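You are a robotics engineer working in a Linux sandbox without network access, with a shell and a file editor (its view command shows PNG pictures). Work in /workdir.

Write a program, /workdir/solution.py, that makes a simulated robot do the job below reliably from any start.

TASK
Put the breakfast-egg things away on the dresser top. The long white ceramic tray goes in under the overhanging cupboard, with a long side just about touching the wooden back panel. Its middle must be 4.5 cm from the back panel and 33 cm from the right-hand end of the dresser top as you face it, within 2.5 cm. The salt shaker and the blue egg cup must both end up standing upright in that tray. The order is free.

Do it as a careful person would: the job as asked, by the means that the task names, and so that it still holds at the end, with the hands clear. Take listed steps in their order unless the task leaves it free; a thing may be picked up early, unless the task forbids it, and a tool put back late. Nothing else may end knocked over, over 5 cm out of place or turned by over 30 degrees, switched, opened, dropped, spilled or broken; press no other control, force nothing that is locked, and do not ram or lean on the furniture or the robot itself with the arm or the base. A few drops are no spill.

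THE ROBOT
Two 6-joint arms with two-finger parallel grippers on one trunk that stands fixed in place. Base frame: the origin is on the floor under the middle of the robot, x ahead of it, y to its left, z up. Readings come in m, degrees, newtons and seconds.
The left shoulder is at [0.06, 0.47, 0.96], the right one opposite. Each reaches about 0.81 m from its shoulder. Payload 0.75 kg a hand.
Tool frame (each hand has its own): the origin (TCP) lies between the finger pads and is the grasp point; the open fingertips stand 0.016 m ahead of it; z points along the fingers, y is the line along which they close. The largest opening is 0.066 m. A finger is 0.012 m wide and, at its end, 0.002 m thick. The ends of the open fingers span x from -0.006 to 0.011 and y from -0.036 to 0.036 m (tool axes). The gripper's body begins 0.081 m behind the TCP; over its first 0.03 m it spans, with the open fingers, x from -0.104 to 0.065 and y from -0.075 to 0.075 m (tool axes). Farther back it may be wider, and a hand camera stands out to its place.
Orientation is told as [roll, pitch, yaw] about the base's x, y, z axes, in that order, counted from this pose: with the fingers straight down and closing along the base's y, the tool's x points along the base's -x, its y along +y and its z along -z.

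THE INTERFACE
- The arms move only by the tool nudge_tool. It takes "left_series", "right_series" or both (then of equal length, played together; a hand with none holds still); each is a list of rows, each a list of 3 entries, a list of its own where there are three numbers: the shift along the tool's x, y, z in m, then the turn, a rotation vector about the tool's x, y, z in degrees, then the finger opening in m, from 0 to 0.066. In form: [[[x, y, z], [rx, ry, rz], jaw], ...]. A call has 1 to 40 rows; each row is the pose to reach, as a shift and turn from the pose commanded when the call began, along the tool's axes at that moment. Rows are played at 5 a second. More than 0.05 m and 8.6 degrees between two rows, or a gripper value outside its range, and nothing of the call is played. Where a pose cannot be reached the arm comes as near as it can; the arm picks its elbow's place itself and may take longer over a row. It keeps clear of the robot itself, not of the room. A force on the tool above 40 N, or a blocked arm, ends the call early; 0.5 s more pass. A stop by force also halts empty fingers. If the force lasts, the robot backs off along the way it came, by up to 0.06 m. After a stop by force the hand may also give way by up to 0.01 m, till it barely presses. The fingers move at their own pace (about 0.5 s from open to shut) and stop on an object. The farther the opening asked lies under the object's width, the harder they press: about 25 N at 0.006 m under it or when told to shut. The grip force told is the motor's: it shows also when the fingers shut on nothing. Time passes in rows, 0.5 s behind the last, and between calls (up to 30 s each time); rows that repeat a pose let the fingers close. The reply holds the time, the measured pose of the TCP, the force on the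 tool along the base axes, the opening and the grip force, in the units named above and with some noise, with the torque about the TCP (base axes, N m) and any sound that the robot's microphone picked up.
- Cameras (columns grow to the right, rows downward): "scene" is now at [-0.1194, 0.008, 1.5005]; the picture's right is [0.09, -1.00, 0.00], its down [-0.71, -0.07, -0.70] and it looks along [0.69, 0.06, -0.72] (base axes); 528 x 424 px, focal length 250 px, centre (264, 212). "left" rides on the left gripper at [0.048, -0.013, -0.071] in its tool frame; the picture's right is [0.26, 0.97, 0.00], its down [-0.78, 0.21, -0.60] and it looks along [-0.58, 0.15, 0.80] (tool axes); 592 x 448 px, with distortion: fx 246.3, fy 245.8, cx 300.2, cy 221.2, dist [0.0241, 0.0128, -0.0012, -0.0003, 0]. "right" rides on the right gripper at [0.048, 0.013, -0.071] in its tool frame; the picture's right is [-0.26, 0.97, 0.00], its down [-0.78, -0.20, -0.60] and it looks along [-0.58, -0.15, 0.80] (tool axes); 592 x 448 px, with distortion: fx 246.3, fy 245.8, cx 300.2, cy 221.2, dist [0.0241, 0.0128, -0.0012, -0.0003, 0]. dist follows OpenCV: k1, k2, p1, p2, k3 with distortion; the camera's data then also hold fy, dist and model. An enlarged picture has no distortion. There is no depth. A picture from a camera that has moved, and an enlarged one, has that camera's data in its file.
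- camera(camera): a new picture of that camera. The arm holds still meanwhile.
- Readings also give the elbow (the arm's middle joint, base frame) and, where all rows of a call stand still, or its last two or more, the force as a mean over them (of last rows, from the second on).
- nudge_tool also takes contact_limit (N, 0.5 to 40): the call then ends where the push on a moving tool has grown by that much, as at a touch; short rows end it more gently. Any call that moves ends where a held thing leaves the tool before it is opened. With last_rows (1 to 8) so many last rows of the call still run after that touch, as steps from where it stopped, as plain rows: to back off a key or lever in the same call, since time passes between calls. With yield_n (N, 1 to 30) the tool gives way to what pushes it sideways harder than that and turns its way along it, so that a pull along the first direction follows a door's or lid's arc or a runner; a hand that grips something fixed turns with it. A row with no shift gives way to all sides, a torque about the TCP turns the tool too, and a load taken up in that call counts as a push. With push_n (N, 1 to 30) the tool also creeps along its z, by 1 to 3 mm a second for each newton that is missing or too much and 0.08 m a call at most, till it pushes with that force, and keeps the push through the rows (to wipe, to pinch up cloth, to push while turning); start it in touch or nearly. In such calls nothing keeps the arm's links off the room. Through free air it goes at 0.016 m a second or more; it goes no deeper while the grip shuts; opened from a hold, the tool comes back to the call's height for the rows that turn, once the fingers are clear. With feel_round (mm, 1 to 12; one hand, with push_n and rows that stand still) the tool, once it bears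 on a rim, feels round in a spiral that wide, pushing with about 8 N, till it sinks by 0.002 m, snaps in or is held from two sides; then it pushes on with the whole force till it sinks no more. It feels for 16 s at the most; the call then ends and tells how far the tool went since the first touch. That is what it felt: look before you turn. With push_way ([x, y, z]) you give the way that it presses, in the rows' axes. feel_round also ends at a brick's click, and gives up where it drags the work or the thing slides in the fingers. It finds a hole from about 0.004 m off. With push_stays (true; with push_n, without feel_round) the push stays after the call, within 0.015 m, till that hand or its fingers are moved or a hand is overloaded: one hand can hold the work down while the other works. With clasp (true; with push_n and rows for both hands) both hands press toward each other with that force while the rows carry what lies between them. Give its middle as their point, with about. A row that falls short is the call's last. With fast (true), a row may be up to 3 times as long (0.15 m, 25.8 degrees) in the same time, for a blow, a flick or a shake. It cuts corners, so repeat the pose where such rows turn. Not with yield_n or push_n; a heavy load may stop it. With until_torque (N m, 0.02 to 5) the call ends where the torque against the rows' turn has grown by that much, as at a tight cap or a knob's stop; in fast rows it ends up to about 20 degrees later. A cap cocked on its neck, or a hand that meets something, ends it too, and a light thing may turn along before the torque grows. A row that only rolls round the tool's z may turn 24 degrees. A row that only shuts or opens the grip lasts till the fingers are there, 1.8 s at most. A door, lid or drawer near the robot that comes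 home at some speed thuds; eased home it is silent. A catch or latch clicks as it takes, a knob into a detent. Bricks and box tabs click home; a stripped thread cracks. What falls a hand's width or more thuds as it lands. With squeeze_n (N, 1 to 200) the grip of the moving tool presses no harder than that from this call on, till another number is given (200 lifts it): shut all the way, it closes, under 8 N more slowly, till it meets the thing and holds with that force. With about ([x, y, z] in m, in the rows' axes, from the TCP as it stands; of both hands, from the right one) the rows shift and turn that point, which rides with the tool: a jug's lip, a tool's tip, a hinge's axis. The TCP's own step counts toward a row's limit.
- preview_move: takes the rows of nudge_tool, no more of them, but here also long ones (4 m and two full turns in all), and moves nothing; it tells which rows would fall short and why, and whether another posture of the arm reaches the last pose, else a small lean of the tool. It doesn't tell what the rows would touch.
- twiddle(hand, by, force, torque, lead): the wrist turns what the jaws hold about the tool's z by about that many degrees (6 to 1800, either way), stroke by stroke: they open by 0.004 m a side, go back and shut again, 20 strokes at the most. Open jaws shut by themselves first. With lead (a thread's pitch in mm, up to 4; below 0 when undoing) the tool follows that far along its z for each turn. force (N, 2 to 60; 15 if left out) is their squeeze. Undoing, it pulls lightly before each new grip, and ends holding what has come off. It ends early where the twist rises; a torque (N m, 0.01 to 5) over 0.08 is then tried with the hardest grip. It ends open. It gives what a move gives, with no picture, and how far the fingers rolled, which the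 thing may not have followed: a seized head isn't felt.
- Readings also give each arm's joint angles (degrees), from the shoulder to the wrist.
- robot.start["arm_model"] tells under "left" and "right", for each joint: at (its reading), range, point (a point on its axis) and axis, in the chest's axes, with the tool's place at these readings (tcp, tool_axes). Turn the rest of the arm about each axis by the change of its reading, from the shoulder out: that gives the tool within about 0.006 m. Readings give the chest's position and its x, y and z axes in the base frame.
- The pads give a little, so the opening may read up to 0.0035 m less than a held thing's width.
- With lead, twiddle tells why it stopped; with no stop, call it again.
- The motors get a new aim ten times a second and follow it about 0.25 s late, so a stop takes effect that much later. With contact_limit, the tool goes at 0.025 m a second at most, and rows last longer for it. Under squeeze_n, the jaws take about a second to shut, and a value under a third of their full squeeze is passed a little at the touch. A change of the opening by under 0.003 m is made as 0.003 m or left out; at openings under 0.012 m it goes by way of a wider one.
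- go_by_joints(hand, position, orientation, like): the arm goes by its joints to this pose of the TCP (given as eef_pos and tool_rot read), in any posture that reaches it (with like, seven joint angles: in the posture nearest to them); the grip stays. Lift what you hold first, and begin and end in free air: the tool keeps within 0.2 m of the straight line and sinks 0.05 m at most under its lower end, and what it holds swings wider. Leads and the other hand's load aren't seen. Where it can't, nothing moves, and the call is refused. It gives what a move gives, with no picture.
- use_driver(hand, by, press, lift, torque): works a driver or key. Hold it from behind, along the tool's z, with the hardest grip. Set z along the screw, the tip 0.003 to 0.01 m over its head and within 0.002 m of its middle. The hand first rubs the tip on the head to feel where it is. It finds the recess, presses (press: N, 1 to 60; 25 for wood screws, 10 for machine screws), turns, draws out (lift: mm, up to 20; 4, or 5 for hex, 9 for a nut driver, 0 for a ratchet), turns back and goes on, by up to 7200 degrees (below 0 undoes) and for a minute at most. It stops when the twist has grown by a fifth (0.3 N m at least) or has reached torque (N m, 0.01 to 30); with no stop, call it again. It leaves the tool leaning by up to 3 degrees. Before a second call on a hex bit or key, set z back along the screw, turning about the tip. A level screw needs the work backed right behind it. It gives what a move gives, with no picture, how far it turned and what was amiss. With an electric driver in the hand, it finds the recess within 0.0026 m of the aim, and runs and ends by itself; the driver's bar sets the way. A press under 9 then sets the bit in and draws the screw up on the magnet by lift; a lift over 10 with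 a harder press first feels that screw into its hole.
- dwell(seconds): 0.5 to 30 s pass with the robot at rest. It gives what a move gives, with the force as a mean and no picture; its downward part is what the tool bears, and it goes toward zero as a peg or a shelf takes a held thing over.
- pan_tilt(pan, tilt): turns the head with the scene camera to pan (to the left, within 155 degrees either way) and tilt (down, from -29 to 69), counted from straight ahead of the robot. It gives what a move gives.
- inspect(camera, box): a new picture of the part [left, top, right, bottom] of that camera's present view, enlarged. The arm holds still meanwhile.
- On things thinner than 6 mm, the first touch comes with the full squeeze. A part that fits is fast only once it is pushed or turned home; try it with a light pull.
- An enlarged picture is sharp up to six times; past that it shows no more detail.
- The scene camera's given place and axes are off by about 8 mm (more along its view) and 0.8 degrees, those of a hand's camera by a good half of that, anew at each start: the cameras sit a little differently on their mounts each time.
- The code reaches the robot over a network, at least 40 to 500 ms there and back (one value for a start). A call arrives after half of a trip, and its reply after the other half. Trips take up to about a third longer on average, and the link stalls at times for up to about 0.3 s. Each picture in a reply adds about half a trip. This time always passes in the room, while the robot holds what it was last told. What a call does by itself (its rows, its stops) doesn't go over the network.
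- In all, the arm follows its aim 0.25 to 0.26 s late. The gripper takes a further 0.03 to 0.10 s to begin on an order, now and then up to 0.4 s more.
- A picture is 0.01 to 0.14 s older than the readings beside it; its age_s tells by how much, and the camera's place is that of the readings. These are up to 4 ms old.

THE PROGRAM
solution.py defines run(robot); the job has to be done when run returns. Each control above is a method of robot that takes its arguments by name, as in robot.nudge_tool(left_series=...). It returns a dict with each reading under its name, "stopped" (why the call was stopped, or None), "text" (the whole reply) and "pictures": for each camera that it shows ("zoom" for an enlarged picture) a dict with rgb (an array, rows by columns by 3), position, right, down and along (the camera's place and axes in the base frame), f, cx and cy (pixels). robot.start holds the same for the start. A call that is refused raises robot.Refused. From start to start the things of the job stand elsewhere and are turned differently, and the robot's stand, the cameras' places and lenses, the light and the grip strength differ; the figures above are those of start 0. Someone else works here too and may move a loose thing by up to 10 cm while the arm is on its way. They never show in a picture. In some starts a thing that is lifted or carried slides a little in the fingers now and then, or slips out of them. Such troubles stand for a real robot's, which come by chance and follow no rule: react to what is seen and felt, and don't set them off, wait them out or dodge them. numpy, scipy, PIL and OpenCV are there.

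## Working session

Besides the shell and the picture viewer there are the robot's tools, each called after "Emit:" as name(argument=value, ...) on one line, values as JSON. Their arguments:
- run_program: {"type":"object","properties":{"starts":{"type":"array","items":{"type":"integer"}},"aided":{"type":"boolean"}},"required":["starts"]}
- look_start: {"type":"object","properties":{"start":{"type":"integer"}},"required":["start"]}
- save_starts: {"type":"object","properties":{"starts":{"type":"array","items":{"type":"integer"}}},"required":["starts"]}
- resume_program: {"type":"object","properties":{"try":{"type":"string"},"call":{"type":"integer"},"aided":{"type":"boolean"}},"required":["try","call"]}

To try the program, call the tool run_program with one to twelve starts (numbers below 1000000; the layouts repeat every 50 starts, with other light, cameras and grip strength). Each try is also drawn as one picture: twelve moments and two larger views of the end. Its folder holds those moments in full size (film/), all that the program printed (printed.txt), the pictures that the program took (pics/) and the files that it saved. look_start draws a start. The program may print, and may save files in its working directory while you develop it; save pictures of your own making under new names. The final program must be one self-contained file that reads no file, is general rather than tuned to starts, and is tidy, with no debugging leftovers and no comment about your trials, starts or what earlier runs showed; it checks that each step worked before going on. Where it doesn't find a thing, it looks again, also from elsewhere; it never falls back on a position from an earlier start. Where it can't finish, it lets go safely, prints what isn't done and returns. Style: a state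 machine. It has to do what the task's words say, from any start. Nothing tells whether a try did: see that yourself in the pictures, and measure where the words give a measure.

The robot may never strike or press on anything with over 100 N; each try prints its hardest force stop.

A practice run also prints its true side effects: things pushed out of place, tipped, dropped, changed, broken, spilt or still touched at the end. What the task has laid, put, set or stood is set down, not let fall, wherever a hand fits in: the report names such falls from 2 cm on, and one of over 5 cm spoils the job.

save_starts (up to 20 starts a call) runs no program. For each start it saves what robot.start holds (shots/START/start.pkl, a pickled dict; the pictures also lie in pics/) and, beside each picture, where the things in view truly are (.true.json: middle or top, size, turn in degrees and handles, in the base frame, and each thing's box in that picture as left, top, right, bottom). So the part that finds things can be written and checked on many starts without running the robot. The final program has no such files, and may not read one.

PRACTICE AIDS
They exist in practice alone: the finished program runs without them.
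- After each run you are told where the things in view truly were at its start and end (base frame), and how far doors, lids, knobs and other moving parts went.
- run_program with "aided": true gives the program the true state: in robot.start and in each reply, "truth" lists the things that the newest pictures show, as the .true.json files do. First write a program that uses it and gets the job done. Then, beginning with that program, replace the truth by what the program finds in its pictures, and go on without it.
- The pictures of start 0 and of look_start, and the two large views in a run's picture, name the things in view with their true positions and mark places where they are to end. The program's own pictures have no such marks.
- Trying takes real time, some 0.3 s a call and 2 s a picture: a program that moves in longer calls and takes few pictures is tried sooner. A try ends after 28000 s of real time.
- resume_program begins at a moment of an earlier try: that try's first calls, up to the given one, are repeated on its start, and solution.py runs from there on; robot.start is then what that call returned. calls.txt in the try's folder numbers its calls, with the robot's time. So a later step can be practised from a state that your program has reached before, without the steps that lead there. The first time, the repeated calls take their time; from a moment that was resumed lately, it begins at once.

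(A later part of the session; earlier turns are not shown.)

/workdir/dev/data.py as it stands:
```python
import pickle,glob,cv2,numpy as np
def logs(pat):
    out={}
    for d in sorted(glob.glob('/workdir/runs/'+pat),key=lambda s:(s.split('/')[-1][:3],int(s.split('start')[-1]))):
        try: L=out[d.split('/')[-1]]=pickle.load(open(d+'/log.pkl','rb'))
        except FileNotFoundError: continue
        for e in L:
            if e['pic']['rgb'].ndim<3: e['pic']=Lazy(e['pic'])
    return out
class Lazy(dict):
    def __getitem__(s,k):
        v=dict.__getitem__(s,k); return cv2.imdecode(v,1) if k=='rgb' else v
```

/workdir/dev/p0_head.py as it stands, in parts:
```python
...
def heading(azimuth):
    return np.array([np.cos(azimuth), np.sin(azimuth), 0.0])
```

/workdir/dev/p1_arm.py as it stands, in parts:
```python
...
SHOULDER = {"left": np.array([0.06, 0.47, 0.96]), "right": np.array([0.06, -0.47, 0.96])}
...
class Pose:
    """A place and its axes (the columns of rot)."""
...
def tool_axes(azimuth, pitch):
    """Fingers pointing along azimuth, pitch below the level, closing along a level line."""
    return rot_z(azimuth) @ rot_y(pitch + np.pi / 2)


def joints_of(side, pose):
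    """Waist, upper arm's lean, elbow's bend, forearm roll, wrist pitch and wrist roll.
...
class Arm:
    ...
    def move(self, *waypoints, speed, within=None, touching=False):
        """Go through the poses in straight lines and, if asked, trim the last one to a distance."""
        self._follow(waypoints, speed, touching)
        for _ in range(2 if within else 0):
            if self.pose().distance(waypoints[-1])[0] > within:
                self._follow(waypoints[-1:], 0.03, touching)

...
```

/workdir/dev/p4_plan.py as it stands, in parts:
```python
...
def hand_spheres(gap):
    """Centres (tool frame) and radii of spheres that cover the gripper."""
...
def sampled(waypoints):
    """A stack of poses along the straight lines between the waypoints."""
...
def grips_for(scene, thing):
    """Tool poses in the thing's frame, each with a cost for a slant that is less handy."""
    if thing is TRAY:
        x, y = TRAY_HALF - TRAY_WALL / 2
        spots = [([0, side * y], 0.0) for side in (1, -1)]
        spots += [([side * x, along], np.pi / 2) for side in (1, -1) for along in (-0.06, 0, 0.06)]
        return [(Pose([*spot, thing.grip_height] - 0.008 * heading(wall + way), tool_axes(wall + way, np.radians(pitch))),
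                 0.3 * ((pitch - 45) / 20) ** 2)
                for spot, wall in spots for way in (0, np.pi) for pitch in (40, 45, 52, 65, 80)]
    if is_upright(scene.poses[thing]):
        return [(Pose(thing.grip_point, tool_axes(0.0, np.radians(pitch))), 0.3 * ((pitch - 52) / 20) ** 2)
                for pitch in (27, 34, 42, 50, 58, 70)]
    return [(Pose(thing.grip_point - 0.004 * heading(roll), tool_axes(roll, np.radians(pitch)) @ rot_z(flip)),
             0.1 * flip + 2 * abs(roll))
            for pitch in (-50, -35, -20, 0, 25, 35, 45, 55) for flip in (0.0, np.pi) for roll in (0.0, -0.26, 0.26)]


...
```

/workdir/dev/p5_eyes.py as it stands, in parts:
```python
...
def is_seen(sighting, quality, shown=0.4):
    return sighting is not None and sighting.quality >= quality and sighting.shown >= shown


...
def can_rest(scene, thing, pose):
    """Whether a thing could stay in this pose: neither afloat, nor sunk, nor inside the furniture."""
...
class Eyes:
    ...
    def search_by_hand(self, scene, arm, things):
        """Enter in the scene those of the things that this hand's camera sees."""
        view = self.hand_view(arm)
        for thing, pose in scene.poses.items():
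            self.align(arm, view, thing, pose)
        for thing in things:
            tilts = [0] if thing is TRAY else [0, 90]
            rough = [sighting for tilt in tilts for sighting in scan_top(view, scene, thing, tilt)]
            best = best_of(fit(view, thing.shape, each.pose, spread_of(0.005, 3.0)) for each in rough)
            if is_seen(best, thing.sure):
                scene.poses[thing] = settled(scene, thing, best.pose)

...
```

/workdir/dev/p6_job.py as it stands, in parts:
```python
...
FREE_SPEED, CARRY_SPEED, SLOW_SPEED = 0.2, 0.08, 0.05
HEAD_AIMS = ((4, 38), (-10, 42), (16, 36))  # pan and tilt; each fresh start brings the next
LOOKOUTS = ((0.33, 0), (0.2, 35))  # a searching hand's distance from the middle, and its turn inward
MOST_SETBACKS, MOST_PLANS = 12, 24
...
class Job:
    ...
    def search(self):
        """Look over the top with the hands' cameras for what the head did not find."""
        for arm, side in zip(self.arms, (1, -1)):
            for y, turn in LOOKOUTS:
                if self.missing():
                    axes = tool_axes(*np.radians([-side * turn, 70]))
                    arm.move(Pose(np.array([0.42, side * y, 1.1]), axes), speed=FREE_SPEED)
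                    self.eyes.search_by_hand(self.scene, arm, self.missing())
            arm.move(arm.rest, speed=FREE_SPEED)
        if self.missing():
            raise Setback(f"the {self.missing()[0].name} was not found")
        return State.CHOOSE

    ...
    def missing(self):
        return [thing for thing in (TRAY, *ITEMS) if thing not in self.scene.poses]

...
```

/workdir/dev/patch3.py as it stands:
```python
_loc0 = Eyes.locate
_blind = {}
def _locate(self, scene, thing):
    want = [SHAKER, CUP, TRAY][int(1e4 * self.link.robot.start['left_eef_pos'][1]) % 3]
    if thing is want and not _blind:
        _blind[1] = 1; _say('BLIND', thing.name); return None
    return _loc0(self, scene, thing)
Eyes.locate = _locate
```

```bash
cd /workdir; cat dev/lib.py; cat dev/v1.py | head -40; cat dev/why.py | head -50; for s in 53 55 59 62; do echo "== $s"; f=runs/020_start$s/dev.txt; awk '/SEARCH/{p=1} /CHOOSE/{if(p)exit} p' $f | cut -c1-130; done
```

```text
import os
for _f in ('p0_head','p1_arm','p2_vision','p3_shapes','p4_plan','p5_eyes','p6_job'):
    exec(compile(open('/workdir/dev/%s.py'%_f).read(),_f,'exec'))
import sys; sys.path[:0]=['/workdir/dev','/workdir']
from data import logs
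from mont import mont
NAMES={'salt':'salt shaker','cup':'egg cup','tray':'boiled potato dish'}
def true_pose(e,n):
    t=e['truth'][NAMES[n]]; c=np.array(t['centre']); return Pose(c-UP*t['size'][2]/2, rot_z(np.radians(t['yaw'])) if n=='tray' else np.eye(3))
def tool_pose(e,side=None):
    side=side or e['cam']; r=e['r']
    return Pose(np.array(r[side+'_eef_pos'],float),Rotation.from_euler('xyz',r[side+'_tool_rot'],degrees=True).as_matrix()@FINGERS_DOWN)
def undist(pic):
    rgb=np.ascontiguousarray(pic['rgb'])
    if pic.get('dist') is None: return rgb.copy()
    K=np.array([[pic['f'],0,pic['cx']-.5],[0,pic['fy'],pic['cy']-.5],[0,0,1]]); return cv2.undistort(rgb,K,np.array(pic['dist'],float))
def draw(im,view,shape,pose,col=(0,255,0),s=1):
    for ed in shape(pose.local(view.pose.pos)):
        p,_=resampled(ed.line,0.002); 
        for u,v in view.pixels(pose.apply(p)):
            if abs(u)<5000 and abs(v)<5000: cv2.circle(im,(int(round((u+.5)*s-.5)),int(round((v+.5)*s-.5))),0 if s==1 else 1,col,-1)
    return im
def crop(pic,view,shape,pose,half,size=300,mid=None):
    im=undist(pic); c=view.pixels(pose.apply(np.array(mid if mid is not None else [0,0,0.03])))
    w=half/view.pixel_size(pose.pos); s=size/2/w
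    M=np.array([[s,0,size/2-s*c[0]],[0,s,size/2-s*c[1]]]); out=cv2.warpAffine(im,M,(size,size),flags=cv2.INTER_CUBIC)
    out=(255*(out/255.)**0.75).astype(np.uint8)
    for ed in shape(pose.local(view.pose.pos)):
        p,_=resampled(ed.line,half/18)
        for u,v in view.pixels(pose.apply(p))*s+M[:,2]:
            if abs(u)<5000 and abs(v)<5000: cv2.circle(out,(int(round(u)),int(round(v))),1,(0,255,0),-1)
    return out

I3=Pose(np.zeros(3),np.eye(3))
def mounts(L):
    M={}
    for h in('left','right'):
        es=[e for e in L if e['tag']=='finger' and e['cam']==h]
        if not es: continue
        e=es[0]; v=View(e['pic']); v.pose=tool_pose(e).inverse().then(v.pose)
        s=fit(v,fingers_shape(e['r'][h+'_finger_gap']),I3,0.007,0.05); M[h]=s.pose.inverse().then(v.pose); M[h+'s']=s
    return M
def hand_view(e,M,margin=4):
    v=View(e['pic'])
    if e['cam']!='scene':
        T=tool_pose(e); v.pose=T.then(M[e['cam']])
        for f in both_fingers(FINGER_CORNERS,e['r'][e['cam']+'_finger_gap']): v.hide(T.apply(f),margin)
    return v

SHAPES={'salt':shaker_shape,'cup':cup_shape,'tray':tray_shape}
def true_camera(L):
    from scipy.optimize import least_squares
    obs=[]
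    for t in SHAPES:
        e=[e for e in L if e['tag']=='z'+t][0]; v=View(e['pic']); p=true_pose(e,t)
        s=fit(v,SHAPES[t],p,[0.012,0.012,0.003 if t=='tray' else 0.0002],[0.3,0.3,1])
        for q in ([[a*.0425,b*.1,.012] for a in(-1,1) for b in(-1,1)] if t=='tray' else [[0,0,.026]]*2):
            obs.append((p.apply(np.array(q)),unit(v.pose.local(s.pose.apply(np.array(q))))))
    P,R=map(np.array,zip(*obs)); c0=v.pose
    cam=lambda d:Pose(c0.pos+d[:3]*0.008,rot_of(d[3:]*0.012)@c0.rot)
    r=least_squares(lambda d:np.r_[((unit(cam(d).local(P))-R)/0.0007).ravel(),d],np.zeros(6))
    return cam(r.x),r

def grid(xs,ys,step,z):
    g=np.mgrid[xs[0]:xs[1]:step,ys[0]:ys[1]:step].reshape(2,-1).T; return np.column_stack([g,np.full(len(g),z)])

SH={'cup_shape':cup_shape,'shaker_shape':shaker_shape,'tray_shape':tray_shape}
def view_of(e,hide=False):
    v=View(e['pic'])
    if e['fits']: v.pose=Pose(*e['fits'][0]['cam'])
    if hide and 'hidden' in e: v.hidden=np.unpackbits(e['hidden'])[:v.hidden.size].reshape(v.hidden.shape)
    return v
def shot(e,k=None,half=0.06,size=320):
    f=e['fits'][k] if k is not None else max(e['fits'],key=lambda f:f['q']); v=view_of(e)
    return crop(e['pic'],v,globals()[f['shape']],Pose(*f['pose']),half,size)
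from lib import *
import pickle
def load(d):
    L=pickle.load(open('/workdir/runs/%s/log.pkl'%d,'rb'))
    for e in L: e['pic']=dict(e['pic'],rgb=cv2.imdecode(e['pic']['rgb'],cv2.IMREAD_UNCHANGED))
    return L
if __name__=='__main__':
    ims=[]
    for d,n in (('013_start19',33),('013_start19',32),('013_start15',42)):
        e=load(d)[n]; ims.append(shot(e,half=0.05,size=400)); print([ (round(f['q'],2),round(f['shown'],2)) for f in e['fits']])
    cv2.imwrite('/workdir/m.png',np.hstack(ims)[...,::-1])
exec(open('/workdir/dev/stress.py').read().split("if __name__")[0])
def why(scene,arm,way,gap,ignored):
    tools=sampled(way); c,r,j=arm_spheres(arm,tools,gap); _,lean,bend,roll,pitch,twist=d=np.degrees(j); o=[]
    if bend.min()<24: return 'far'
    if bend.max()>150: o.append('near')
    if lean.max()>78: o.append('lean')
    if pitch.min()<=8: o.append('sing')
    if pitch.max()>=122: o.append('wp%.0f'%pitch.max())
    if np.abs(roll).max()>168: o.append('roll')
    if np.abs(twist).max()>168: o.append('twist')
    if np.abs(np.diff(d)).max()>40: o.append('jump')
    h=(c[...,2]-r).min()-TOP
    if h<0.002: o.append('top%.0f'%(1000*h))
    local=scene.dresser.local(c)
    for n,(lo,hi) in {**FURNITURE,'caddies':([*scene.caddies,0],[0,FAR,0.16])}.items():
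        x=(outside(np.maximum(lo-local,local-hi))-r).min()
        if x<0.003 and n not in ignored: o.append('%s%.0f'%(n[:4],1000*x))
    for t,p in scene.poses.items():
        x=(distance_from(t,p.local(c))-r).min()
        if t not in ignored and x<(0 if t is TRAY else 0.004): o.append('%s%.0f'%(t.name[:3],1000*x))
    return ','.join(o) or 'OK'
def report(sc,arms,t):
    print(where(sc),t.name)
    for arm in arms:
        o=[]
        for g,_ in grips_for(sc,t):
            for st,_ in stances(t,arm,sc.poses[t]):
                T=st.then(g); w=why(sc,arm,[arm.rest,*way_in(T)],t.take_opening(st),[] if t is TRAY else [t]); z=T.rot[:,2]
                if w!='far' and w.count(',')<2: o.append('a%.0fp%.0f%s:%s'%(np.degrees(np.arctan2(z[1],z[0])),np.degrees(np.arcsin(-z[2])),'f' if T.rot[2,0]>0 else '',w))
        print('   ',arm.side,' '.join(o[:14]))
if __name__=="__main__" and len(sys.argv)>1 and ":" in sys.argv[1]:
    for a in sys.argv[1:]:
        mode,seed=a.split(':'); sc,arms,rng=make(int(seed),mode)
        if mode=='moved':
            ok,out,t,sc=simulate(sc,arms,rng)
        for t in [i for i in sc.waiting() if mode=='moved' or not is_upright(sc.poses[i])] or [TRAY]: report(sc,arms,t)
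== 53
  10.9 SEARCH
  16.8   move l [420.0 330.0 1100.0] err [0.7 -0.1 1.9] rot0.1 bend81 F [-10.7, 5.7, -5.5]
  16.8   #8 align tray q0.20 s0.41 chi22.9 REJECTED
  16.8   #8 align shaker q0.00 s0.00 chi0.0 REJECTED
  16.8   #8 search_by_hand cup q0.16 s0.09 at [361.1 436.9 890.9] d [-1.0 0.6 0.9] tilt0 yaw0.4
  16.8   #8 search_by_hand cup q0.16 s0.16 at [567.8 18.0 889.1] d [-0.3 0.8 -0.9] tilt1 yaw-0.9
  23.4   move l [420.0 200.0 1100.0] err [-2.1 -0.1 -0.8] rot0.4 bend68 F [-10.4, 9.0, -9.4]
  23.4   #9 align tray q0.84 s0.76 chi1.5 [-4.8 -11.8 -2.3] rot2.9
  23.4   #9 align shaker q0.48 s0.41 chi0.4 [0.7 0.6 -1.6] rot0.7
  23.4   #9 search_by_hand cup q0.39 s0.20 at [417.2 -158.4 889.8] d [-0.7 -0.3 -0.1] tilt1 yaw-0.6
  23.4   #9 search_by_hand cup q0.26 s0.71 at [439.1 -29.9 890.3] d [0.4 -0.2 0.3] tilt3 yaw0.4
  23.4   #9 search_by_hand cup q0.38 s0.76 at [705.6 271.1 915.3] d [-0.2 -0.1 -0.2] tilt94 yaw-130.8
  23.4   #9 search_by_hand cup q0.08 s1.00 at [346.0 -49.4 909.8] d [0.1 -2.7 -1.2] tilt88 yaw-57.4
  23.4   #9 search_by_hand cup q0.68 s0.53 at [348.1 21.3 913.2] d [-0.2 0.7 0.6] tilt89 yaw-133.6
  30.3   move l [260.0 520.0 1080.0] err [-0.5 -0.8 -0.8] rot0.4 bend106 F [11.1, 1.2, 5.7]
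  31.6   move r [260.0 -420.0 1080.0] err [-0.2 -1.3 1.3] rot0.6 bend107 F [-6.2, -3.2, -9.9]
  31.6   = tray [-367.6 255.7 12.5] tilt0 yaw-0.0 err [-0.6 0.2 0.5] trueyaw 0.0
  31.6   = salt shaker [-364.6 71.0 44.0] tilt0 yaw-0.3 err [-1.6 0.5 0.0] trueyaw -1.0
  31.6   = egg cup [-431.5 255.4 23.6] tilt89 yaw179.2 err [-235.5 144.9 -2.4] trueyaw -138.0
== 55
  10.1 SEARCH
  14.9   move l [420.0 330.0 1100.0] err [2.8 -0.4 2.0] rot0.6 bend81 F [-12.0, 7.0, -9.0]
  14.9   #8 align tray q0.83 s0.32 chi1.1 [-9.9 1.5 -4.6] rot2.2
  14.9   #8 align shaker q0.00 s0.00 chi0.0 REJECTED
  14.9   #8 search_by_hand cup q0.20 s1.00 at [654.6 370.8 890.0] d [0.1 0.2 0.0] tilt4 yaw0.1
  14.9   #8 search_by_hand cup q0.32 s0.20 at [592.5 178.3 888.4] d [-1.6 -2.8 -1.6] tilt2 yaw-0.1
  14.9   #8 search_by_hand cup q0.29 s0.57 at [589.7 46.5 887.0] d [2.1 3.2 -2.8] tilt2 yaw-0.4
  14.9   #8 search_by_hand cup q0.28 s1.00 at [685.3 397.2 911.2] d [1.6 0.3 -2.5] tilt91 yaw31.8
  20.8   move l [420.0 200.0 1100.0] err [-1.2 1.6 0.1] rot0.2 bend67 F [-13.4, 11.1, -11.2]
  20.8   #9 align tray q0.84 s0.91 chi1.5 [-3.5 6.7 2.4] rot0.7
  20.8   #9 align shaker q0.38 s0.77 chi0.3 [0.7 -1.2 1.9] rot0.4
  20.8   #9 search_by_hand cup q0.76 s0.17 at [503.9 16.3 889.7] d [0.6 -0.7 -0.3] tilt1 yaw-1.1
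  20.8   #9 search_by_hand cup q0.26 s0.73 at [385.7 -112.9 891.3] d [0.9 3.1 0.9] tilt1 yaw-1.1
  20.8   #9 search_by_hand cup q0.26 s0.78 at [485.8 55.7 888.1] d [4.2 -1.2 -1.9] tilt6 yaw0.9
  20.8   #9 search_by_hand cup q0.35 s0.87 at [382.5 -83.2 914.8] d [-0.2 2.3 2.2] tilt87 yaw-120.5
  20.8   #9 search_by_hand cup q0.29 s0.89 at [386.3 -138.7 919.3] d [-0.4 1.7 2.4] tilt97 yaw-43.2
  20.8   #9 search_by_hand cup q0.68 s0.23 at [492.3 33.6 908.6] d [-0.4 -1.2 -1.7] tilt84 yaw8.1
  28.0   move l [260.0 520.0 1080.0] err [0.4 0.1 -1.7] rot0.4 bend107 F [8.6, 0.4, 4.7]
  30.4   move r [420.0 -330.0 1100.0] err [1.7 -1.0 4.7] rot0.7 bend81 F [-11.1, -5.9, -6.0]
  30.4   #10 align tray q0.80 s0.11 chi0.2 REJECTED
  30.4   #10 align shaker q0.00 s0.00 chi0.0 REJECTED
  30.4   #10 search_by_hand cup q0.25 s0.22 at [662.4 -22.9 890.2] d [-0.3 -0.0 0.1] tilt1 yaw-0.2
  30.4   #10 search_by_hand cup q0.56 s0.43 at [676.3 -187.2 916.2] d [3.0 0.7 1.9] tilt92 yaw135.1
  30.4   #10 search_by_hand cup q0.60 s0.48 at [648.3 -193.1 915.8] d [0.8 0.1 1.1] tilt92 yaw139.6
  36.9   move r [260.0 -420.0 1080.0] err [-2.9 -0.7 -1.0] rot0.3 bend107 F [8.4, 2.2, 3.3]
  36.9   = tray [-129.9 285.5 12.5] tilt0 yaw-0.1 err [-1.9 -0.0 0.5] trueyaw 0.0
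  36.9   = salt shaker [-370.4 109.8 44.0] tilt0 yaw-1.2 err [-1.4 0.3 0.0] trueyaw 171.0
  36.9   = egg cup [-102.0 -4.5 24.9] tilt92 yaw102.8 err [143.0 -237.0 -1.1] trueyaw -158.0
== 59
  11.2 SEARCH
  17.2   move l [420.0 330.0 1100.0] err [1.1 0.6 1.5] rot0.3 bend81 F [-12.2, 6.9, -8.2]
  17.2   #8 align tray q0.85 s0.31 chi1.3 [1.8 7.3 0.7] rot2.2
  17.2   #8 align shaker q0.00 s0.00 chi0.0 REJECTED
  17.2   #8 search_by_hand cup q0.22 s1.00 at [678.8 310.0 891.0] d [1.3 1.1 0.7] tilt4 yaw0.9
  17.2   #8 search_by_hand cup q0.23 s1.00 at [728.5 312.0 886.7] d [-1.3 3.5 -3.4] tilt6 yaw0.3
  17.2   #8 search_by_hand cup q0.24 s0.29 at [561.2 41.5 889.8] d [0.0 0.6 -0.2] tilt1 yaw0.1
  17.2   #8 search_by_hand cup q0.23 s0.95 at [666.3 274.2 912.6] d [-1.4 -0.1 0.4] tilt89 yaw59.7
  17.2   #8 search_by_hand cup q0.32 s0.87 at [643.6 273.6 917.1] d [0.9 -0.1 3.9] tilt89 yaw171.4
  17.2   #8 search_by_hand cup q0.29 s1.00 at [665.9 309.5 914.0] d [1.4 -0.0 -0.8] tilt93 yaw127.5
  23.6   move l [420.0 200.0 1100.0] err [-1.2 -1.7 0.1] rot0.3 bend67 F [-13.9, 11.0, -11.6]
  23.6   #9 align tray q0.84 s0.78 chi1.1 [3.9 -3.4 -4.5] rot0.8
  23.6   #9 align shaker q0.45 s1.00 chi1.5 [0.9 -1.6 4.0] rot0.9
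  23.6   #9 search_by_hand cup q0.77 s0.24 at [481.4 -88.5 890.5] d [0.3 -0.4 0.2] tilt1 yaw0.7
  23.6   #9 search_by_hand cup q0.31 s0.98 at [376.1 -42.6 887.2] d [-0.1 -2.3 -2.4] tilt1 yaw1.1
  23.6   #9 search_by_hand cup q0.27 s1.00 at [470.4 149.2 893.5] d [2.2 -0.9 -1.2] tilt5 yaw-1.1
  23.6   #9 search_by_hand cup q0.43 s0.58 at [470.1 -25.3 911.5] d [0.8 -2.2 -1.1] tilt89 yaw-153.9
  23.6   #9 search_by_hand cup q0.36 s1.00 at [371.5 -19.9 912.4] d [0.1 -0.8 -0.7] tilt90 yaw8.2
  30.4   move l [260.0 520.0 1080.0] err [0.3 -0.5 1.4] rot0.4 bend108 F [6.4, 1.1, 3.3]
  32.9   move r [420.0 -330.0 1100.0] err [1.1 0.3 2.6] rot0.3 bend81 F [-11.8, -6.7, -7.0]
  32.9   #10 align tray q0.61 s0.03 chi2.4 REJECTED
  32.9   #10 align shaker q0.00 s0.00 chi0.0 REJECTED
  32.9   #10 search_by_hand cup q0.20 s0.32 at [583.6 -181.4 890.1] d [0.2 -0.1 0.1] tilt0 yaw0.4
  32.9   #10 search_by_hand cup q0.72 s0.42 at [620.0 -196.7 911.7] d [-0.6 -0.2 -0.3] tilt88 yaw-38.8
  32.9   #10 search_by_hand cup q0.69 s0.40 at [597.1 -203.7 917.3] d [5.2 1.9 5.5] tilt88 yaw-135.5
  39.6   move r [260.0 -420.0 1080.0] err [0.0 1.0 -0.3] rot0.1 bend107 F [10.1, 4.8, 6.5]
  39.6   = tray [-275.5 282.9 12.5] tilt0 yaw0.7 err [0.5 3.4 0.5] trueyaw 0.0
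  39.6   = salt shaker [-400.2 221.6 44.0] tilt0 yaw0.1 err [-0.2 2.1 0.0] trueyaw 62.0
  39.6   = egg cup [-145.5 4.9 22.5] tilt88 yaw-72.1 err [147.5 -129.6 -3.5] trueyaw -15.0
== 62
  11.6 SEARCH
  18.1   move l [420.0 330.0 1100.0] err [0.8 -0.4 -0.2] rot0.2 bend81 F [-12.7, 7.2, -7.7]
  18.1   #8 align tray q0.24 s0.05 chi31.6 REJECTED
  18.1   #8 align shaker q0.00 s0.00 chi0.0 REJECTED
  18.1   #8 search_by_hand cup q0.19 s1.00 at [667.7 381.1 890.5] d [-0.3 1.2 0.3] tilt4 yaw0.4
  18.1   #8 search_by_hand cup q0.17 s1.00 at [571.8 372.1 889.4] d [-0.6 -0.0 -0.7] tilt3 yaw0.2
  18.1   #8 search_by_hand cup q0.23 s1.00 at [563.4 389.8 915.0] d [-0.3 -0.1 1.0] tilt91 yaw-165.9
  24.9   move l [420.0 200.0 1100.0] err [-1.5 -0.1 -2.0] rot0.6 bend68 F [-13.9, 11.8, -10.6]
  24.9   #9 align tray q0.81 s0.82 chi1.7 [-5.2 6.9 -0.2] rot2.1
  24.9   #9 align shaker q0.00 s0.00 chi0.0 REJECTED
  24.9   #9 search_by_hand cup q0.31 s0.53 at [579.4 5.3 889.2] d [0.3 0.6 -0.4] tilt2 yaw-2.1
  24.9   #9 search_by_hand cup q0.19 s1.00 at [410.9 57.1 894.6] d [1.0 -1.0 -0.2] tilt3 yaw-1.5
  24.9   #9 search_by_hand cup q0.27 s0.14 at [440.2 -150.9 890.9] d [0.1 -0.5 0.6] tilt1 yaw0.4
  24.9   #9 search_by_hand cup q0.37 s1.00 at [361.7 47.7 911.1] d [-0.2 0.6 0.9] tilt86 yaw24.8
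  24.9   #9 search_by_hand cup q0.34 s1.00 at [361.8 21.4 909.9] d [0.0 -0.8 -1.5] tilt88 yaw-23.6
  24.9   #9 search_by_hand cup q0.29 s1.00 at [443.4 54.0 922.8] d [-0.5 -2.9 3.1] tilt99 yaw-25.8
  32.5   move l [260.0 520.0 1080.0] err [0.3 -1.2 -0.2] rot0.5 bend107 F [12.4, 0.9, 6.4]
  35.1   move r [420.0 -330.0 1100.0] err [0.8 1.1 3.6] rot0.6 bend81 F [-10.2, -6.3, -6.0]
  35.1   #10 align tray q0.38 s0.27 chi16.8 REJECTED
  35.1   #10 align shaker q0.00 s0.00 chi0.0 REJECTED
  35.1   #10 search_by_hand cup q0.58 s0.55 at [545.9 -53.1 892.5] d [-3.0 0.5 1.8] tilt7 yaw0.9
  35.1   #10 search_by_hand cup q0.32 s0.31 at [608.1 -2.0 890.8] d [0.0 0.1 0.5] tilt2 yaw1.7
  35.1   #10 search_by_hand cup q0.48 s0.31 at [506.4 -43.0 914.3] d [-0.3 0.7 0.0] tilt93 yaw123.9
  35.1   #10 search_by_hand cup q0.38 s0.45 at [581.5 -28.5 912.8] d [-0.1 -0.0 0.1] tilt90 yaw135.3
  35.1   #10 search_by_hand cup q0.35 s0.58 at [593.5 -191.9 908.5] d [-2.0 -1.3 -1.6] tilt84 yaw-47.5
  42.2   move r [260.0 -420.0 1080.0] err [-1.5 0.7 0.1] rot0.1 bend107 F [8.9, 4.1, 5.9]
  42.2   = tray [-357.4 261.3 12.5] tilt0 yaw0.1 err [-0.4 -0.2 0.5] trueyaw 0.0
  42.2   = salt shaker [-414.8 63.5 44.0] tilt0 yaw0.1 err [-0.8 -1.0 0.0] trueyaw 130.0
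  42.2   = egg cup [-212.3 162.6 26.0] tilt0 yaw0.1 err [1.7 10.1 0.0] trueyaw -121.0
```

```bash
cd /workdir/dev; python - <<'E'
import re
def sub(f,a,b):
    s=open(f).read(); assert s.count(a)==1,(f,a,s.count(a)); open(f,'w').write(s.replace(a,b))
sub('p6_job.py',"LOOKOUTS = ((0.33, 0), (0.2, 35))  # a searching hand's distance from the middle, and its turn inward",
 "LOOKOUTS = ((0.24, 0.18, 15), (0.38, 0.32, 55))  # a searching hand's place ahead and aside, and its turn inward")
sub('p6_job.py',"""            for y, turn in LOOKOUTS:
                if self.missing():
                    axes = tool_axes(*np.radians([-side * turn, 70]))
                    arm.move(Pose(np.array([0.42, side * y, 1.1]), axes), speed=FREE_SPEED)
""","""            for ahead, aside, turn in LOOKOUTS:
                if self.missing():
                    axes = tool_axes(*np.radians([-side * turn, 85]))
                    arm.move(Pose(np.array([ahead, side * aside, 1.06]), axes), speed=FREE_SPEED)
""")
sub('p5_eyes.py',"""            if is_seen(best, thing.sure):
                scene.poses[thing] = settled""","""            if is_seen(best, thing.sure, 0.65) and can_rest(scene, thing, best.pose):
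                scene.poses[thing] = settled""")
sub('p4_plan.py',"""        return [(Pose([*spot, thing.grip_height] - 0.008 * heading(wall + way), tool_axes(wall + way, np.radians(pitch))),
                 0.3 * ((pitch - 45) / 20) ** 2)
                for spot, wall in spots for way in (0, np.pi) for pitch in (40, 45, 52, 65, 80)]
""","""        return [(Pose([*spot, thing.grip_height] - 0.008 * heading(way), tool_axes(way, np.radians(pitch))),
                 0.3 * ((pitch - 45) / 20) ** 2)
                for spot, wall in spots for way in (wall, wall + np.pi) for pitch in (40, 45, 52, 65, 80)]
""")
E
cat > ../build.sh <<'E'
#!/bin/bash
cd /workdir/dev; cat p0_head.py p1_arm.py p2_vision.py p3_shapes.py p4_plan.py p5_eyes.py p6_job.py > ../solution.py
if [ "$1" = dev ]; then cat tail.py $2 >> ../solution.py
else python - <<'P'
import re
s=''.join(l for l in open('../solution.py') if '#DEV' not in l)
open('../solution.py','w').write(re.sub(r'\n{4,}','\n\n\n',s).rstrip()+'\n')
P
fi
python -m py_compile ../solution.py && wc -l ../solution.py
E
cd ..; ./build.sh; awk 'length>120{print FILENAME":"FNR": "length}' solution.py
python - <<'E'
import ast,re,collections
src=open('/workdir/solution.py').read(); t=ast.parse(src)
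names=collections.Counter(re.findall(r'[A-Za-z_]\w*',src))
for n in ast.walk(t):
    if isinstance(n,(ast.FunctionDef,ast.ClassDef)) and names[n.name]<2: print('unused def',n.name)
    if isinstance(n,ast.Name) and isinstance(n.ctx,ast.Store) and names[n.id]<2: print('unused name',n.id)
    if isinstance(n,ast.Attribute) and isinstance(n.ctx,ast.Store) and names[n.attr]<2: print('unused attr',n.attr)
    if isinstance(n,ast.alias) and names[(n.asname or n.name)]<2: print('unused import',n.name)
for f in ast.walk(t):
    if isinstance(f,ast.FunctionDef):
        loads={n.id for n in ast.walk(f) if isinstance(n,ast.Name) and isinstance(n.ctx,ast.Load)}
        for n in ast.walk(f):
            if isinstance(n,ast.Name) and isinstance(n.ctx,ast.Store) and n.id not in loads and n.id!='_': print('unused local',f.name,n.id)
            if isinstance(n,ast.arg) and n.arg not in loads and n.arg!='self': print('unused arg',f.name,n.arg)
E
cd dev; python - <<'E'
from lib import *
for side,s in (('left',1),('right',-1)):
    rest=Pose(np.array([0.26, SHOULDER[side][1] + 0.05, 1.08]), tool_axes(0.0, np.radians(80)))
    W=[rest]+[Pose(np.array([a,s*b,1.06]),tool_axes(*np.radians([-s*t,85]))) for a,b,t in LOOKOUTS]+[rest]
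    T=sampled(W); j=np.degrees(joints_of(side,T)); print(side,j.min(1).round(),j.max(1).round())
    c,r=hand_spheres(0.066); P=c@T.rot.transpose(0,2,1)+T.pos[:,None]; print((P[...,0]+r).max(),(P[...,2]-r).min())
E
```

```text
1563 ../solution.py
unused def survey
unused def search
unused def choose
unused def approach
unused def confirm
unused def carry
unused def reroute
unused def set_down
unused def release
unused def recover
unused def report
unused arg fingers_shape eye
unused arg dresser_shape eye
left [-60. -26.  84.  -3.  84. -45.] [ 17.   7. 108.   4.  88.  31.]
0.4565693724056532 1.0435303397702296
right [ 17. -24.  84.  -5.  83. -31.] [ 60.   7. 107.   3.  88.  45.]
0.4565693724056532 1.0435303397702296
```

```bash
cd /workdir; ./build.sh dev patch3.py
```

```text
1658 ../solution.py
```

Emit:
run_program(starts=[53,55,59,57,60,64], aided=true)

```text
start 53: the program ran to its end; ended at 238 s after 163 calls; force stops 0; side effects: none; picture: runs/021_start53/film.png
truly, at the start (base frame, m): boiled potato dish middle [0.398, 0.033, 0.902], turned 0.0 degrees; dresser top top [0.536, 0.4, 0.89], turned -90.0 degrees; salt shaker middle [0.402, -0.152, 0.934], turned -1.0 degrees; egg cup middle [0.569, -0.112, 0.916], turned -138.0 degrees; right dresser drawer middle [0.476, 0.1, 0.774], slid to 0.0 (shut 0.0, open 0.272); wine glass middle [0.602, -0.068, 1.334], turned -81.0 degrees; wine glass middle [0.598, 0.032, 1.334], turned -77.0 degrees; wine glass middle [0.601, 0.132, 1.334], turned -103.0 degrees; wine glass middle [0.601, 0.242, 1.334], turned -104.0 degrees
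truly, at the end (base frame, m): boiled potato dish middle [0.723, 0.11, 0.902], turned 0.0 degrees; dresser top top [0.536, 0.4, 0.89], turned -90.0 degrees; salt shaker middle [0.726, 0.053, 0.939], turned 9.0 degrees; egg cup middle [0.724, 0.133, 0.921], turned -116.0 degrees; pasta caddy lid middle [0.647, 0.522, 1.015], turned to -0.0 degrees (shut 0.0, open 100.0); green coffee cup middle [0.592, 0.56, 1.292], turned -91.0 degrees; left dresser drawer middle [0.476, 0.7, 0.774], slid to 0.0 (shut 0.0, open 0.272); pasta caddy middle [0.65, 0.522, 0.95], turned -90.0 degrees; sugar caddy lid middle [0.648, 0.672, 0.995], turned to -0.0 degrees (shut 0.0, open 100.0); tea caddy lid middle [0.647, 0.372, 0.995], turned to -0.0 degrees (shut 0.0, open 100.0); sugar caddy middle [0.65, 0.672, 0.94], turned -90.0 degrees; tea caddy middle [0.65, 0.372, 0.94], turned -90.0 degrees; saucer middle [0.634, 0.699, 1.274], turned -93.0 degrees; saucer middle [0.634, 0.699, 1.281], turned -93.0 degrees
truly, parts that move: right dresser drawer slides from 0 (shut) to 272 (open) mm: 0 at the start, 0 to 0 on the way, 0 at the end; pasta caddy lid turns from 0 (shut) to 100 (open) degrees: -0 at the start, -0 to -0 on the way, -0 at the end; left dresser drawer slides from 0 (shut) to 272 (open) mm: 0 at the start, 0 to 0 on the way, 0 at the end; sugar caddy lid turns from 0 (shut) to 100 (open) degrees: -0 at the start, -0 to -0 on the way, -0 at the end; tea caddy lid turns from 0 (shut) to 100 (open) degrees: -0 at the start, -0 to -0 on the way, -0 at the end
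APPROACH: the hand does not see the salt shaker where it was
The tray is in its place, with the salt shaker and the egg cup standing in it.

start 55: the program ran to its end; ended at 255 s after 199 calls; force stops 0; side effects: none; picture: runs/021_start55/film.png
truly, at the start (base frame, m): boiled potato dish middle [0.637, 0.063, 0.902], turned 0.0 degrees; dresser top top [0.536, 0.4, 0.89], turned -90.0 degrees; salt shaker middle [0.396, -0.113, 0.934], turned 171.0 degrees; egg cup middle [0.52, 0.01, 0.916], turned -158.0 degrees; right dresser drawer middle [0.476, 0.1, 0.774], slid to 0.0 (shut 0.0, open 0.272); wine glass middle [0.601, 0.132, 1.334], turned -103.0 degrees; wine glass middle [0.601, 0.242, 1.334], turned -104.0 degrees; wine glass middle [0.602, -0.068, 1.334], turned -81.0 degrees; wine glass middle [0.598, 0.032, 1.334], turned -77.0 degrees; wine glass middle [0.598, 0.34, 1.334], turned -95.0 degrees
truly, at the end (base frame, m): boiled potato dish middle [0.723, 0.107, 0.902], turned 0.0 degrees; dresser top top [0.536, 0.4, 0.89], turned -90.0 degrees; salt shaker middle [0.721, 0.133, 0.939], turned 151.0 degrees; egg cup middle [0.725, 0.051, 0.921], turned -167.0 degrees; green coffee cup middle [0.592, 0.56, 1.292], turned -91.0 degrees; left dresser drawer middle [0.476, 0.7, 0.774], slid to 0.0 (shut 0.0, open 0.272); pasta caddy lid middle [0.694, 0.58, 1.015], turned to -0.0 degrees (shut 0.0, open 100.0); tea caddy lid middle [0.694, 0.43, 0.995], turned to -0.0 degrees (shut 0.0, open 100.0); saucer middle [0.634, 0.699, 1.274], turned -93.0 degrees; pasta caddy middle [0.697, 0.58, 0.95], turned -90.0 degrees; saucer middle [0.634, 0.699, 1.281], turned -93.0 degrees; green coffee cup middle [0.669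, 0.562, 1.292], turned -94.0 degrees; wine glass middle [0.598, 0.34, 1.334], turned -95.0 degrees; saucer middle [0.634, 0.699, 1.288], turned -93.0 degrees
truly, parts that move: right dresser drawer slides from 0 (shut) to 272 (open) mm: 0 at the start, 0 to 0 on the way, 0 at the end; left dresser drawer slides from 0 (shut) to 272 (open) mm: 0 at the start, 0 to 0 on the way, 0 at the end; pasta caddy lid turns from 0 (shut) to 100 (open) degrees: -0 at the start, -0 to -0 on the way, -0 at the end; tea caddy lid turns from 0 (shut) to 100 (open) degrees: -0 at the start, -0 to -0 on the way, -0 at the end
The salt shaker has slid in the fingers.
The salt shaker has slid in the fingers.
The salt shaker has slid in the fingers.
The salt shaker has slid in the fingers.
The tray is in its place, with the salt shaker and the egg cup standing in it.

start 59: the program ran to its end; ended at 216 s after 138 calls; force stops 0; side effects: none; picture: runs/021_start59/film.png
truly, at the start (base frame, m): boiled potato dish middle [0.489, 0.057, 0.902], turned 0.0 degrees; dresser top top [0.536, 0.4, 0.89], turned -90.0 degrees; salt shaker middle [0.365, -0.003, 0.934], turned 62.0 degrees; egg cup middle [0.472, -0.088, 0.916], turned -15.0 degrees; wine glass middle [0.601, 0.133, 1.334], turned -103.0 degrees; wine glass middle [0.601, 0.242, 1.334], turned -104.0 degrees; wine glass middle [0.598, 0.032, 1.334], turned -77.0 degrees; wine glass middle [0.598, 0.34, 1.334], turned -95.0 degrees; wine glass middle [0.602, -0.068, 1.334], turned -81.0 degrees; right dresser drawer middle [0.476, 0.1, 0.774], slid to 0.0 (shut 0.0, open 0.272); tea caddy lid middle [0.647, 0.366, 0.995], turned to -0.0 degrees (shut 0.0, open 100.0); tea caddy middle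 [0.65, 0.366, 0.94], turned -90.0 degrees
truly, at the end (base frame, m): boiled potato dish middle [0.722, 0.106, 0.902], turned 1.0 degrees; dresser top top [0.536, 0.4, 0.89], turned -90.0 degrees; salt shaker middle [0.724, 0.13, 0.939], turned 62.0 degrees; egg cup middle [0.722, 0.052, 0.921], turned -38.0 degrees; pasta caddy lid middle [0.647, 0.516, 1.015], turned to -0.0 degrees (shut 0.0, open 100.0); green coffee cup middle [0.591, 0.56, 1.292], turned -91.0 degrees; left dresser drawer middle [0.476, 0.7, 0.774], slid to 0.0 (shut 0.0, open 0.272); pasta caddy middle [0.65, 0.516, 0.95], turned -90.0 degrees; sugar caddy lid middle [0.647, 0.666, 0.995], turned to -0.0 degrees (shut 0.0, open 100.0); tea caddy lid middle [0.647, 0.366, 0.995], turned to -0.0 degrees (shut 0.0, open 100.0); sugar caddy middle [0.65, 0.666, 0.94], turned -90.0 degrees
truly, parts that move: right dresser drawer slides from 0 (shut) to 272 (open) mm: 0 at the start, 0 to 0 on the way, 0 at the end; tea caddy lid turns from 0 (shut) to 100 (open) degrees: -0 at the start, -0 to -0 on the way, -0 at the end; pasta caddy lid turns from 0 (shut) to 100 (open) degrees: -0 at the start, -0 to -0 on the way, -0 at the end; left dresser drawer slides from 0 (shut) to 272 (open) mm: 0 at the start, 0 to 0 on the way, 0 at the end; sugar caddy lid turns from 0 (shut) to 100 (open) degrees: -0 at the start, -0 to -0 on the way, -0 at the end
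APPROACH: the egg cup is no longer where it was
APPROACH: the hand does not see the egg cup where it was
The tray is in its place, with the salt shaker and the egg cup standing in it.

start 57: the program ran to its end; ended at 179 s after 142 calls; force stops 0; side effects: none; picture: runs/021_start57/film.png
truly, at the start (base frame, m): boiled potato dish middle [0.399, 0.194, 0.902], turned 0.0 degrees; dresser top top [0.536, 0.4, 0.89], turned -90.0 degrees; salt shaker middle [0.392, -0.083, 0.934], turned -73.0 degrees; egg cup middle [0.523, -0.089, 0.916], turned -100.0 degrees; wine glass middle [0.601, 0.242, 1.334], turned -104.0 degrees; wine glass middle [0.601, 0.133, 1.334], turned -103.0 degrees; wine glass middle [0.598, 0.34, 1.334], turned -95.0 degrees; wine glass middle [0.602, -0.068, 1.334], turned -81.0 degrees; wine glass middle [0.598, 0.032, 1.334], turned -77.0 degrees; right dresser drawer middle [0.476, 0.1, 0.774], slid to 0.0 (shut 0.0, open 0.272); tea caddy lid middle [0.647, 0.407, 0.995], turned to -0.0 degrees (shut 0.0, open 100.0)
truly, at the end (base frame, m): boiled potato dish middle [0.719, 0.1, 0.902], turned 0.0 degrees; dresser top top [0.536, 0.4, 0.89], turned -90.0 degrees; salt shaker middle [0.722, 0.129, 0.939], turned -50.0 degrees; egg cup middle [0.721, 0.044, 0.921], turned -65.0 degrees; pasta caddy lid middle [0.647, 0.557, 1.015], turned to -0.0 degrees (shut 0.0, open 100.0); green coffee cup middle [0.591, 0.56, 1.292], turned -91.0 degrees; left dresser drawer middle [0.476, 0.7, 0.774], slid to 0.0 (shut 0.0, open 0.272); tea caddy lid middle [0.647, 0.407, 0.995], turned to -0.0 degrees (shut 0.0, open 100.0); pasta caddy middle [0.65, 0.557, 0.95], turned -90.0 degrees; tea caddy middle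 [0.65, 0.407, 0.94], turned -90.0 degrees; sugar caddy lid middle [0.647, 0.707, 0.995], turned to -0.0 degrees (shut 0.0, open 100.0)
truly, parts that move: right dresser drawer slides from 0 (shut) to 272 (open) mm: 0 at the start, 0 to 0 on the way, 0 at the end; tea caddy lid turns from 0 (shut) to 100 (open) degrees: -0 at the start, -0 to -0 on the way, -0 at the end; pasta caddy lid turns from 0 (shut) to 100 (open) degrees: -0 at the start, -0 to -0 on the way, -0 at the end; left dresser drawer slides from 0 (shut) to 272 (open) mm: 0 at the start, 0 to 0 on the way, 0 at the end; sugar caddy lid turns from 0 (shut) to 100 (open) degrees: -0 at the start, -0 to -0 on the way, -0 at the end
APPROACH: the tray is no longer where it was
The tray is in its place, with the salt shaker and the egg cup standing in it.

start 60: the program ran to its end; ended at 286 s after 150 calls; force stops 0; side effects: none; picture: runs/021_start60/film.png
truly, at the start (base frame, m): boiled potato dish middle [0.444, 0.181, 0.902], turned 0.0 degrees; dresser top top [0.536, 0.4, 0.89], turned -90.0 degrees; salt shaker middle [0.399, -0.155, 0.934], turned 25.0 degrees; egg cup middle [0.539, -0.143, 0.916], turned -27.0 degrees; right dresser drawer middle [0.476, 0.1, 0.774], slid to 0.0 (shut 0.0, open 0.272); wine glass middle [0.601, 0.242, 1.334], turned -104.0 degrees; wine glass middle [0.601, 0.133, 1.334], turned -103.0 degrees; tea caddy lid middle [0.647, 0.371, 0.995], turned to -0.0 degrees (shut 0.0, open 100.0); wine glass middle [0.602, -0.068, 1.334], turned -81.0 degrees; wine glass middle [0.598, 0.34, 1.334], turned -95.0 degrees; wine glass middle [0.598, 0.032, 1.334], turned -77.0 degrees; tea caddy middle [0.65, 0.371, 0.94], turned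 -90.0 degrees
truly, at the end (base frame, m): boiled potato dish middle [0.444, 0.181, 0.902], turned 0.0 degrees; dresser top top [0.536, 0.4, 0.89], turned -90.0 degrees; salt shaker middle [0.446, 0.205, 0.939], turned 66.0 degrees; egg cup middle [0.618, -0.14, 0.916], turned -20.0 degrees; pasta caddy lid middle [0.647, 0.521, 1.015], turned to -0.0 degrees (shut 0.0, open 100.0); green coffee cup middle [0.591, 0.56, 1.292], turned -91.0 degrees; pasta caddy middle [0.65, 0.521, 0.95], turned -90.0 degrees; left dresser drawer middle [0.476, 0.7, 0.774], slid to 0.0 (shut 0.0, open 0.272); tea caddy lid middle [0.647, 0.371, 0.995], turned to -0.0 degrees (shut 0.0, open 100.0); sugar caddy lid middle [0.647, 0.671, 0.995], turned to -0.0 degrees (shut 0.0, open 100.0); tea caddy middle [0.65, 0.371, 0.94], turned -90.0 degrees; sugar caddy middle [0.65, 0.671, 0.94], turned -90.0 degrees
truly, parts that move: right dresser drawer slides from 0 (shut) to 272 (open) mm: 0 at the start, 0 to 0 on the way, 0 at the end; tea caddy lid turns from 0 (shut) to 100 (open) degrees: -0 at the start, -0 to -0 on the way, -0 at the end; pasta caddy lid turns from 0 (shut) to 100 (open) degrees: -0 at the start, -0 to -0 on the way, -0 at the end; left dresser drawer slides from 0 (shut) to 272 (open) mm: 0 at the start, 0 to 0 on the way, 0 at the end; sugar caddy lid turns from 0 (shut) to 100 (open) degrees: -0 at the start, -0 to -0 on the way, -0 at the end
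APPROACH: the hand does not see the egg cup where it was
APPROACH: the hand does not see the egg cup where it was
CHOOSE: no safe move was found
CHOOSE: no safe move was found
CHOOSE: no safe move was found
CHOOSE: no safe move was found
CHOOSE: no safe move was found
CHOOSE: no safe move was found
CHOOSE: no safe move was found
CHOOSE: no safe move was found
CHOOSE: no safe move was found
CHOOSE: no safe move was found
Not done: the egg cup does not stand in the tray.
Not done: the tray is not in its place.

start 64: the program ran to its end; ended at 172 s after 124 calls; force stops 0; side effects: none; picture: runs/021_start64/film.png
truly, at the start (base frame, m): boiled potato dish middle [0.376, 0.132, 0.902], turned 0.0 degrees; dresser top top [0.536, 0.5, 0.89], turned -90.0 degrees; salt shaker middle [0.365, -0.048, 0.934], turned -173.0 degrees; egg cup middle [0.531, 0.076, 0.916], turned 129.0 degrees; right dresser drawer middle [0.476, 0.2, 0.774], slid to 0.0 (shut 0.0, open 0.272); wine glass middle [0.598, 0.132, 1.334], turned -77.0 degrees; wine glass middle [0.601, 0.232, 1.334], turned -103.0 degrees; wine glass middle [0.602, 0.032, 1.334], turned -81.0 degrees; wine glass middle [0.601, 0.342, 1.334], turned -104.0 degrees
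truly, at the end (base frame, m): boiled potato dish middle [0.723, 0.209, 0.902], turned 0.0 degrees; dresser top top [0.536, 0.5, 0.89], turned -90.0 degrees; salt shaker middle [0.726, 0.154, 0.939], turned -168.0 degrees; egg cup middle [0.726, 0.231, 0.921], turned 153.0 degrees; tea caddy lid middle [0.647, 0.488, 0.995], turned to -0.0 degrees (shut 0.0, open 100.0); pasta caddy lid middle [0.647, 0.638, 1.015], turned to -0.0 degrees (shut 0.0, open 100.0); green coffee cup middle [0.592, 0.66, 1.292], turned -91.0 degrees; tea caddy middle [0.65, 0.488, 0.94], turned -90.0 degrees; pasta caddy middle [0.65, 0.638, 0.95], turned -90.0 degrees; wine glass middle [0.598, 0.44, 1.334], turned -95.0 degrees
truly, parts that move: right dresser drawer slides from 0 (shut) to 272 (open) mm: 0 at the start, 0 to 0 on the way, 0 at the end; tea caddy lid turns from 0 (shut) to 100 (open) degrees: -0 at the start, -0 to -0 on the way, -0 at the end; pasta caddy lid turns from 0 (shut) to 100 (open) degrees: -0 at the start, -0 to -0 on the way, -0 at the end
APPROACH: the hand does not see the egg cup where it was
The tray is in its place, with the salt shaker and the egg cup standing in it.
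```

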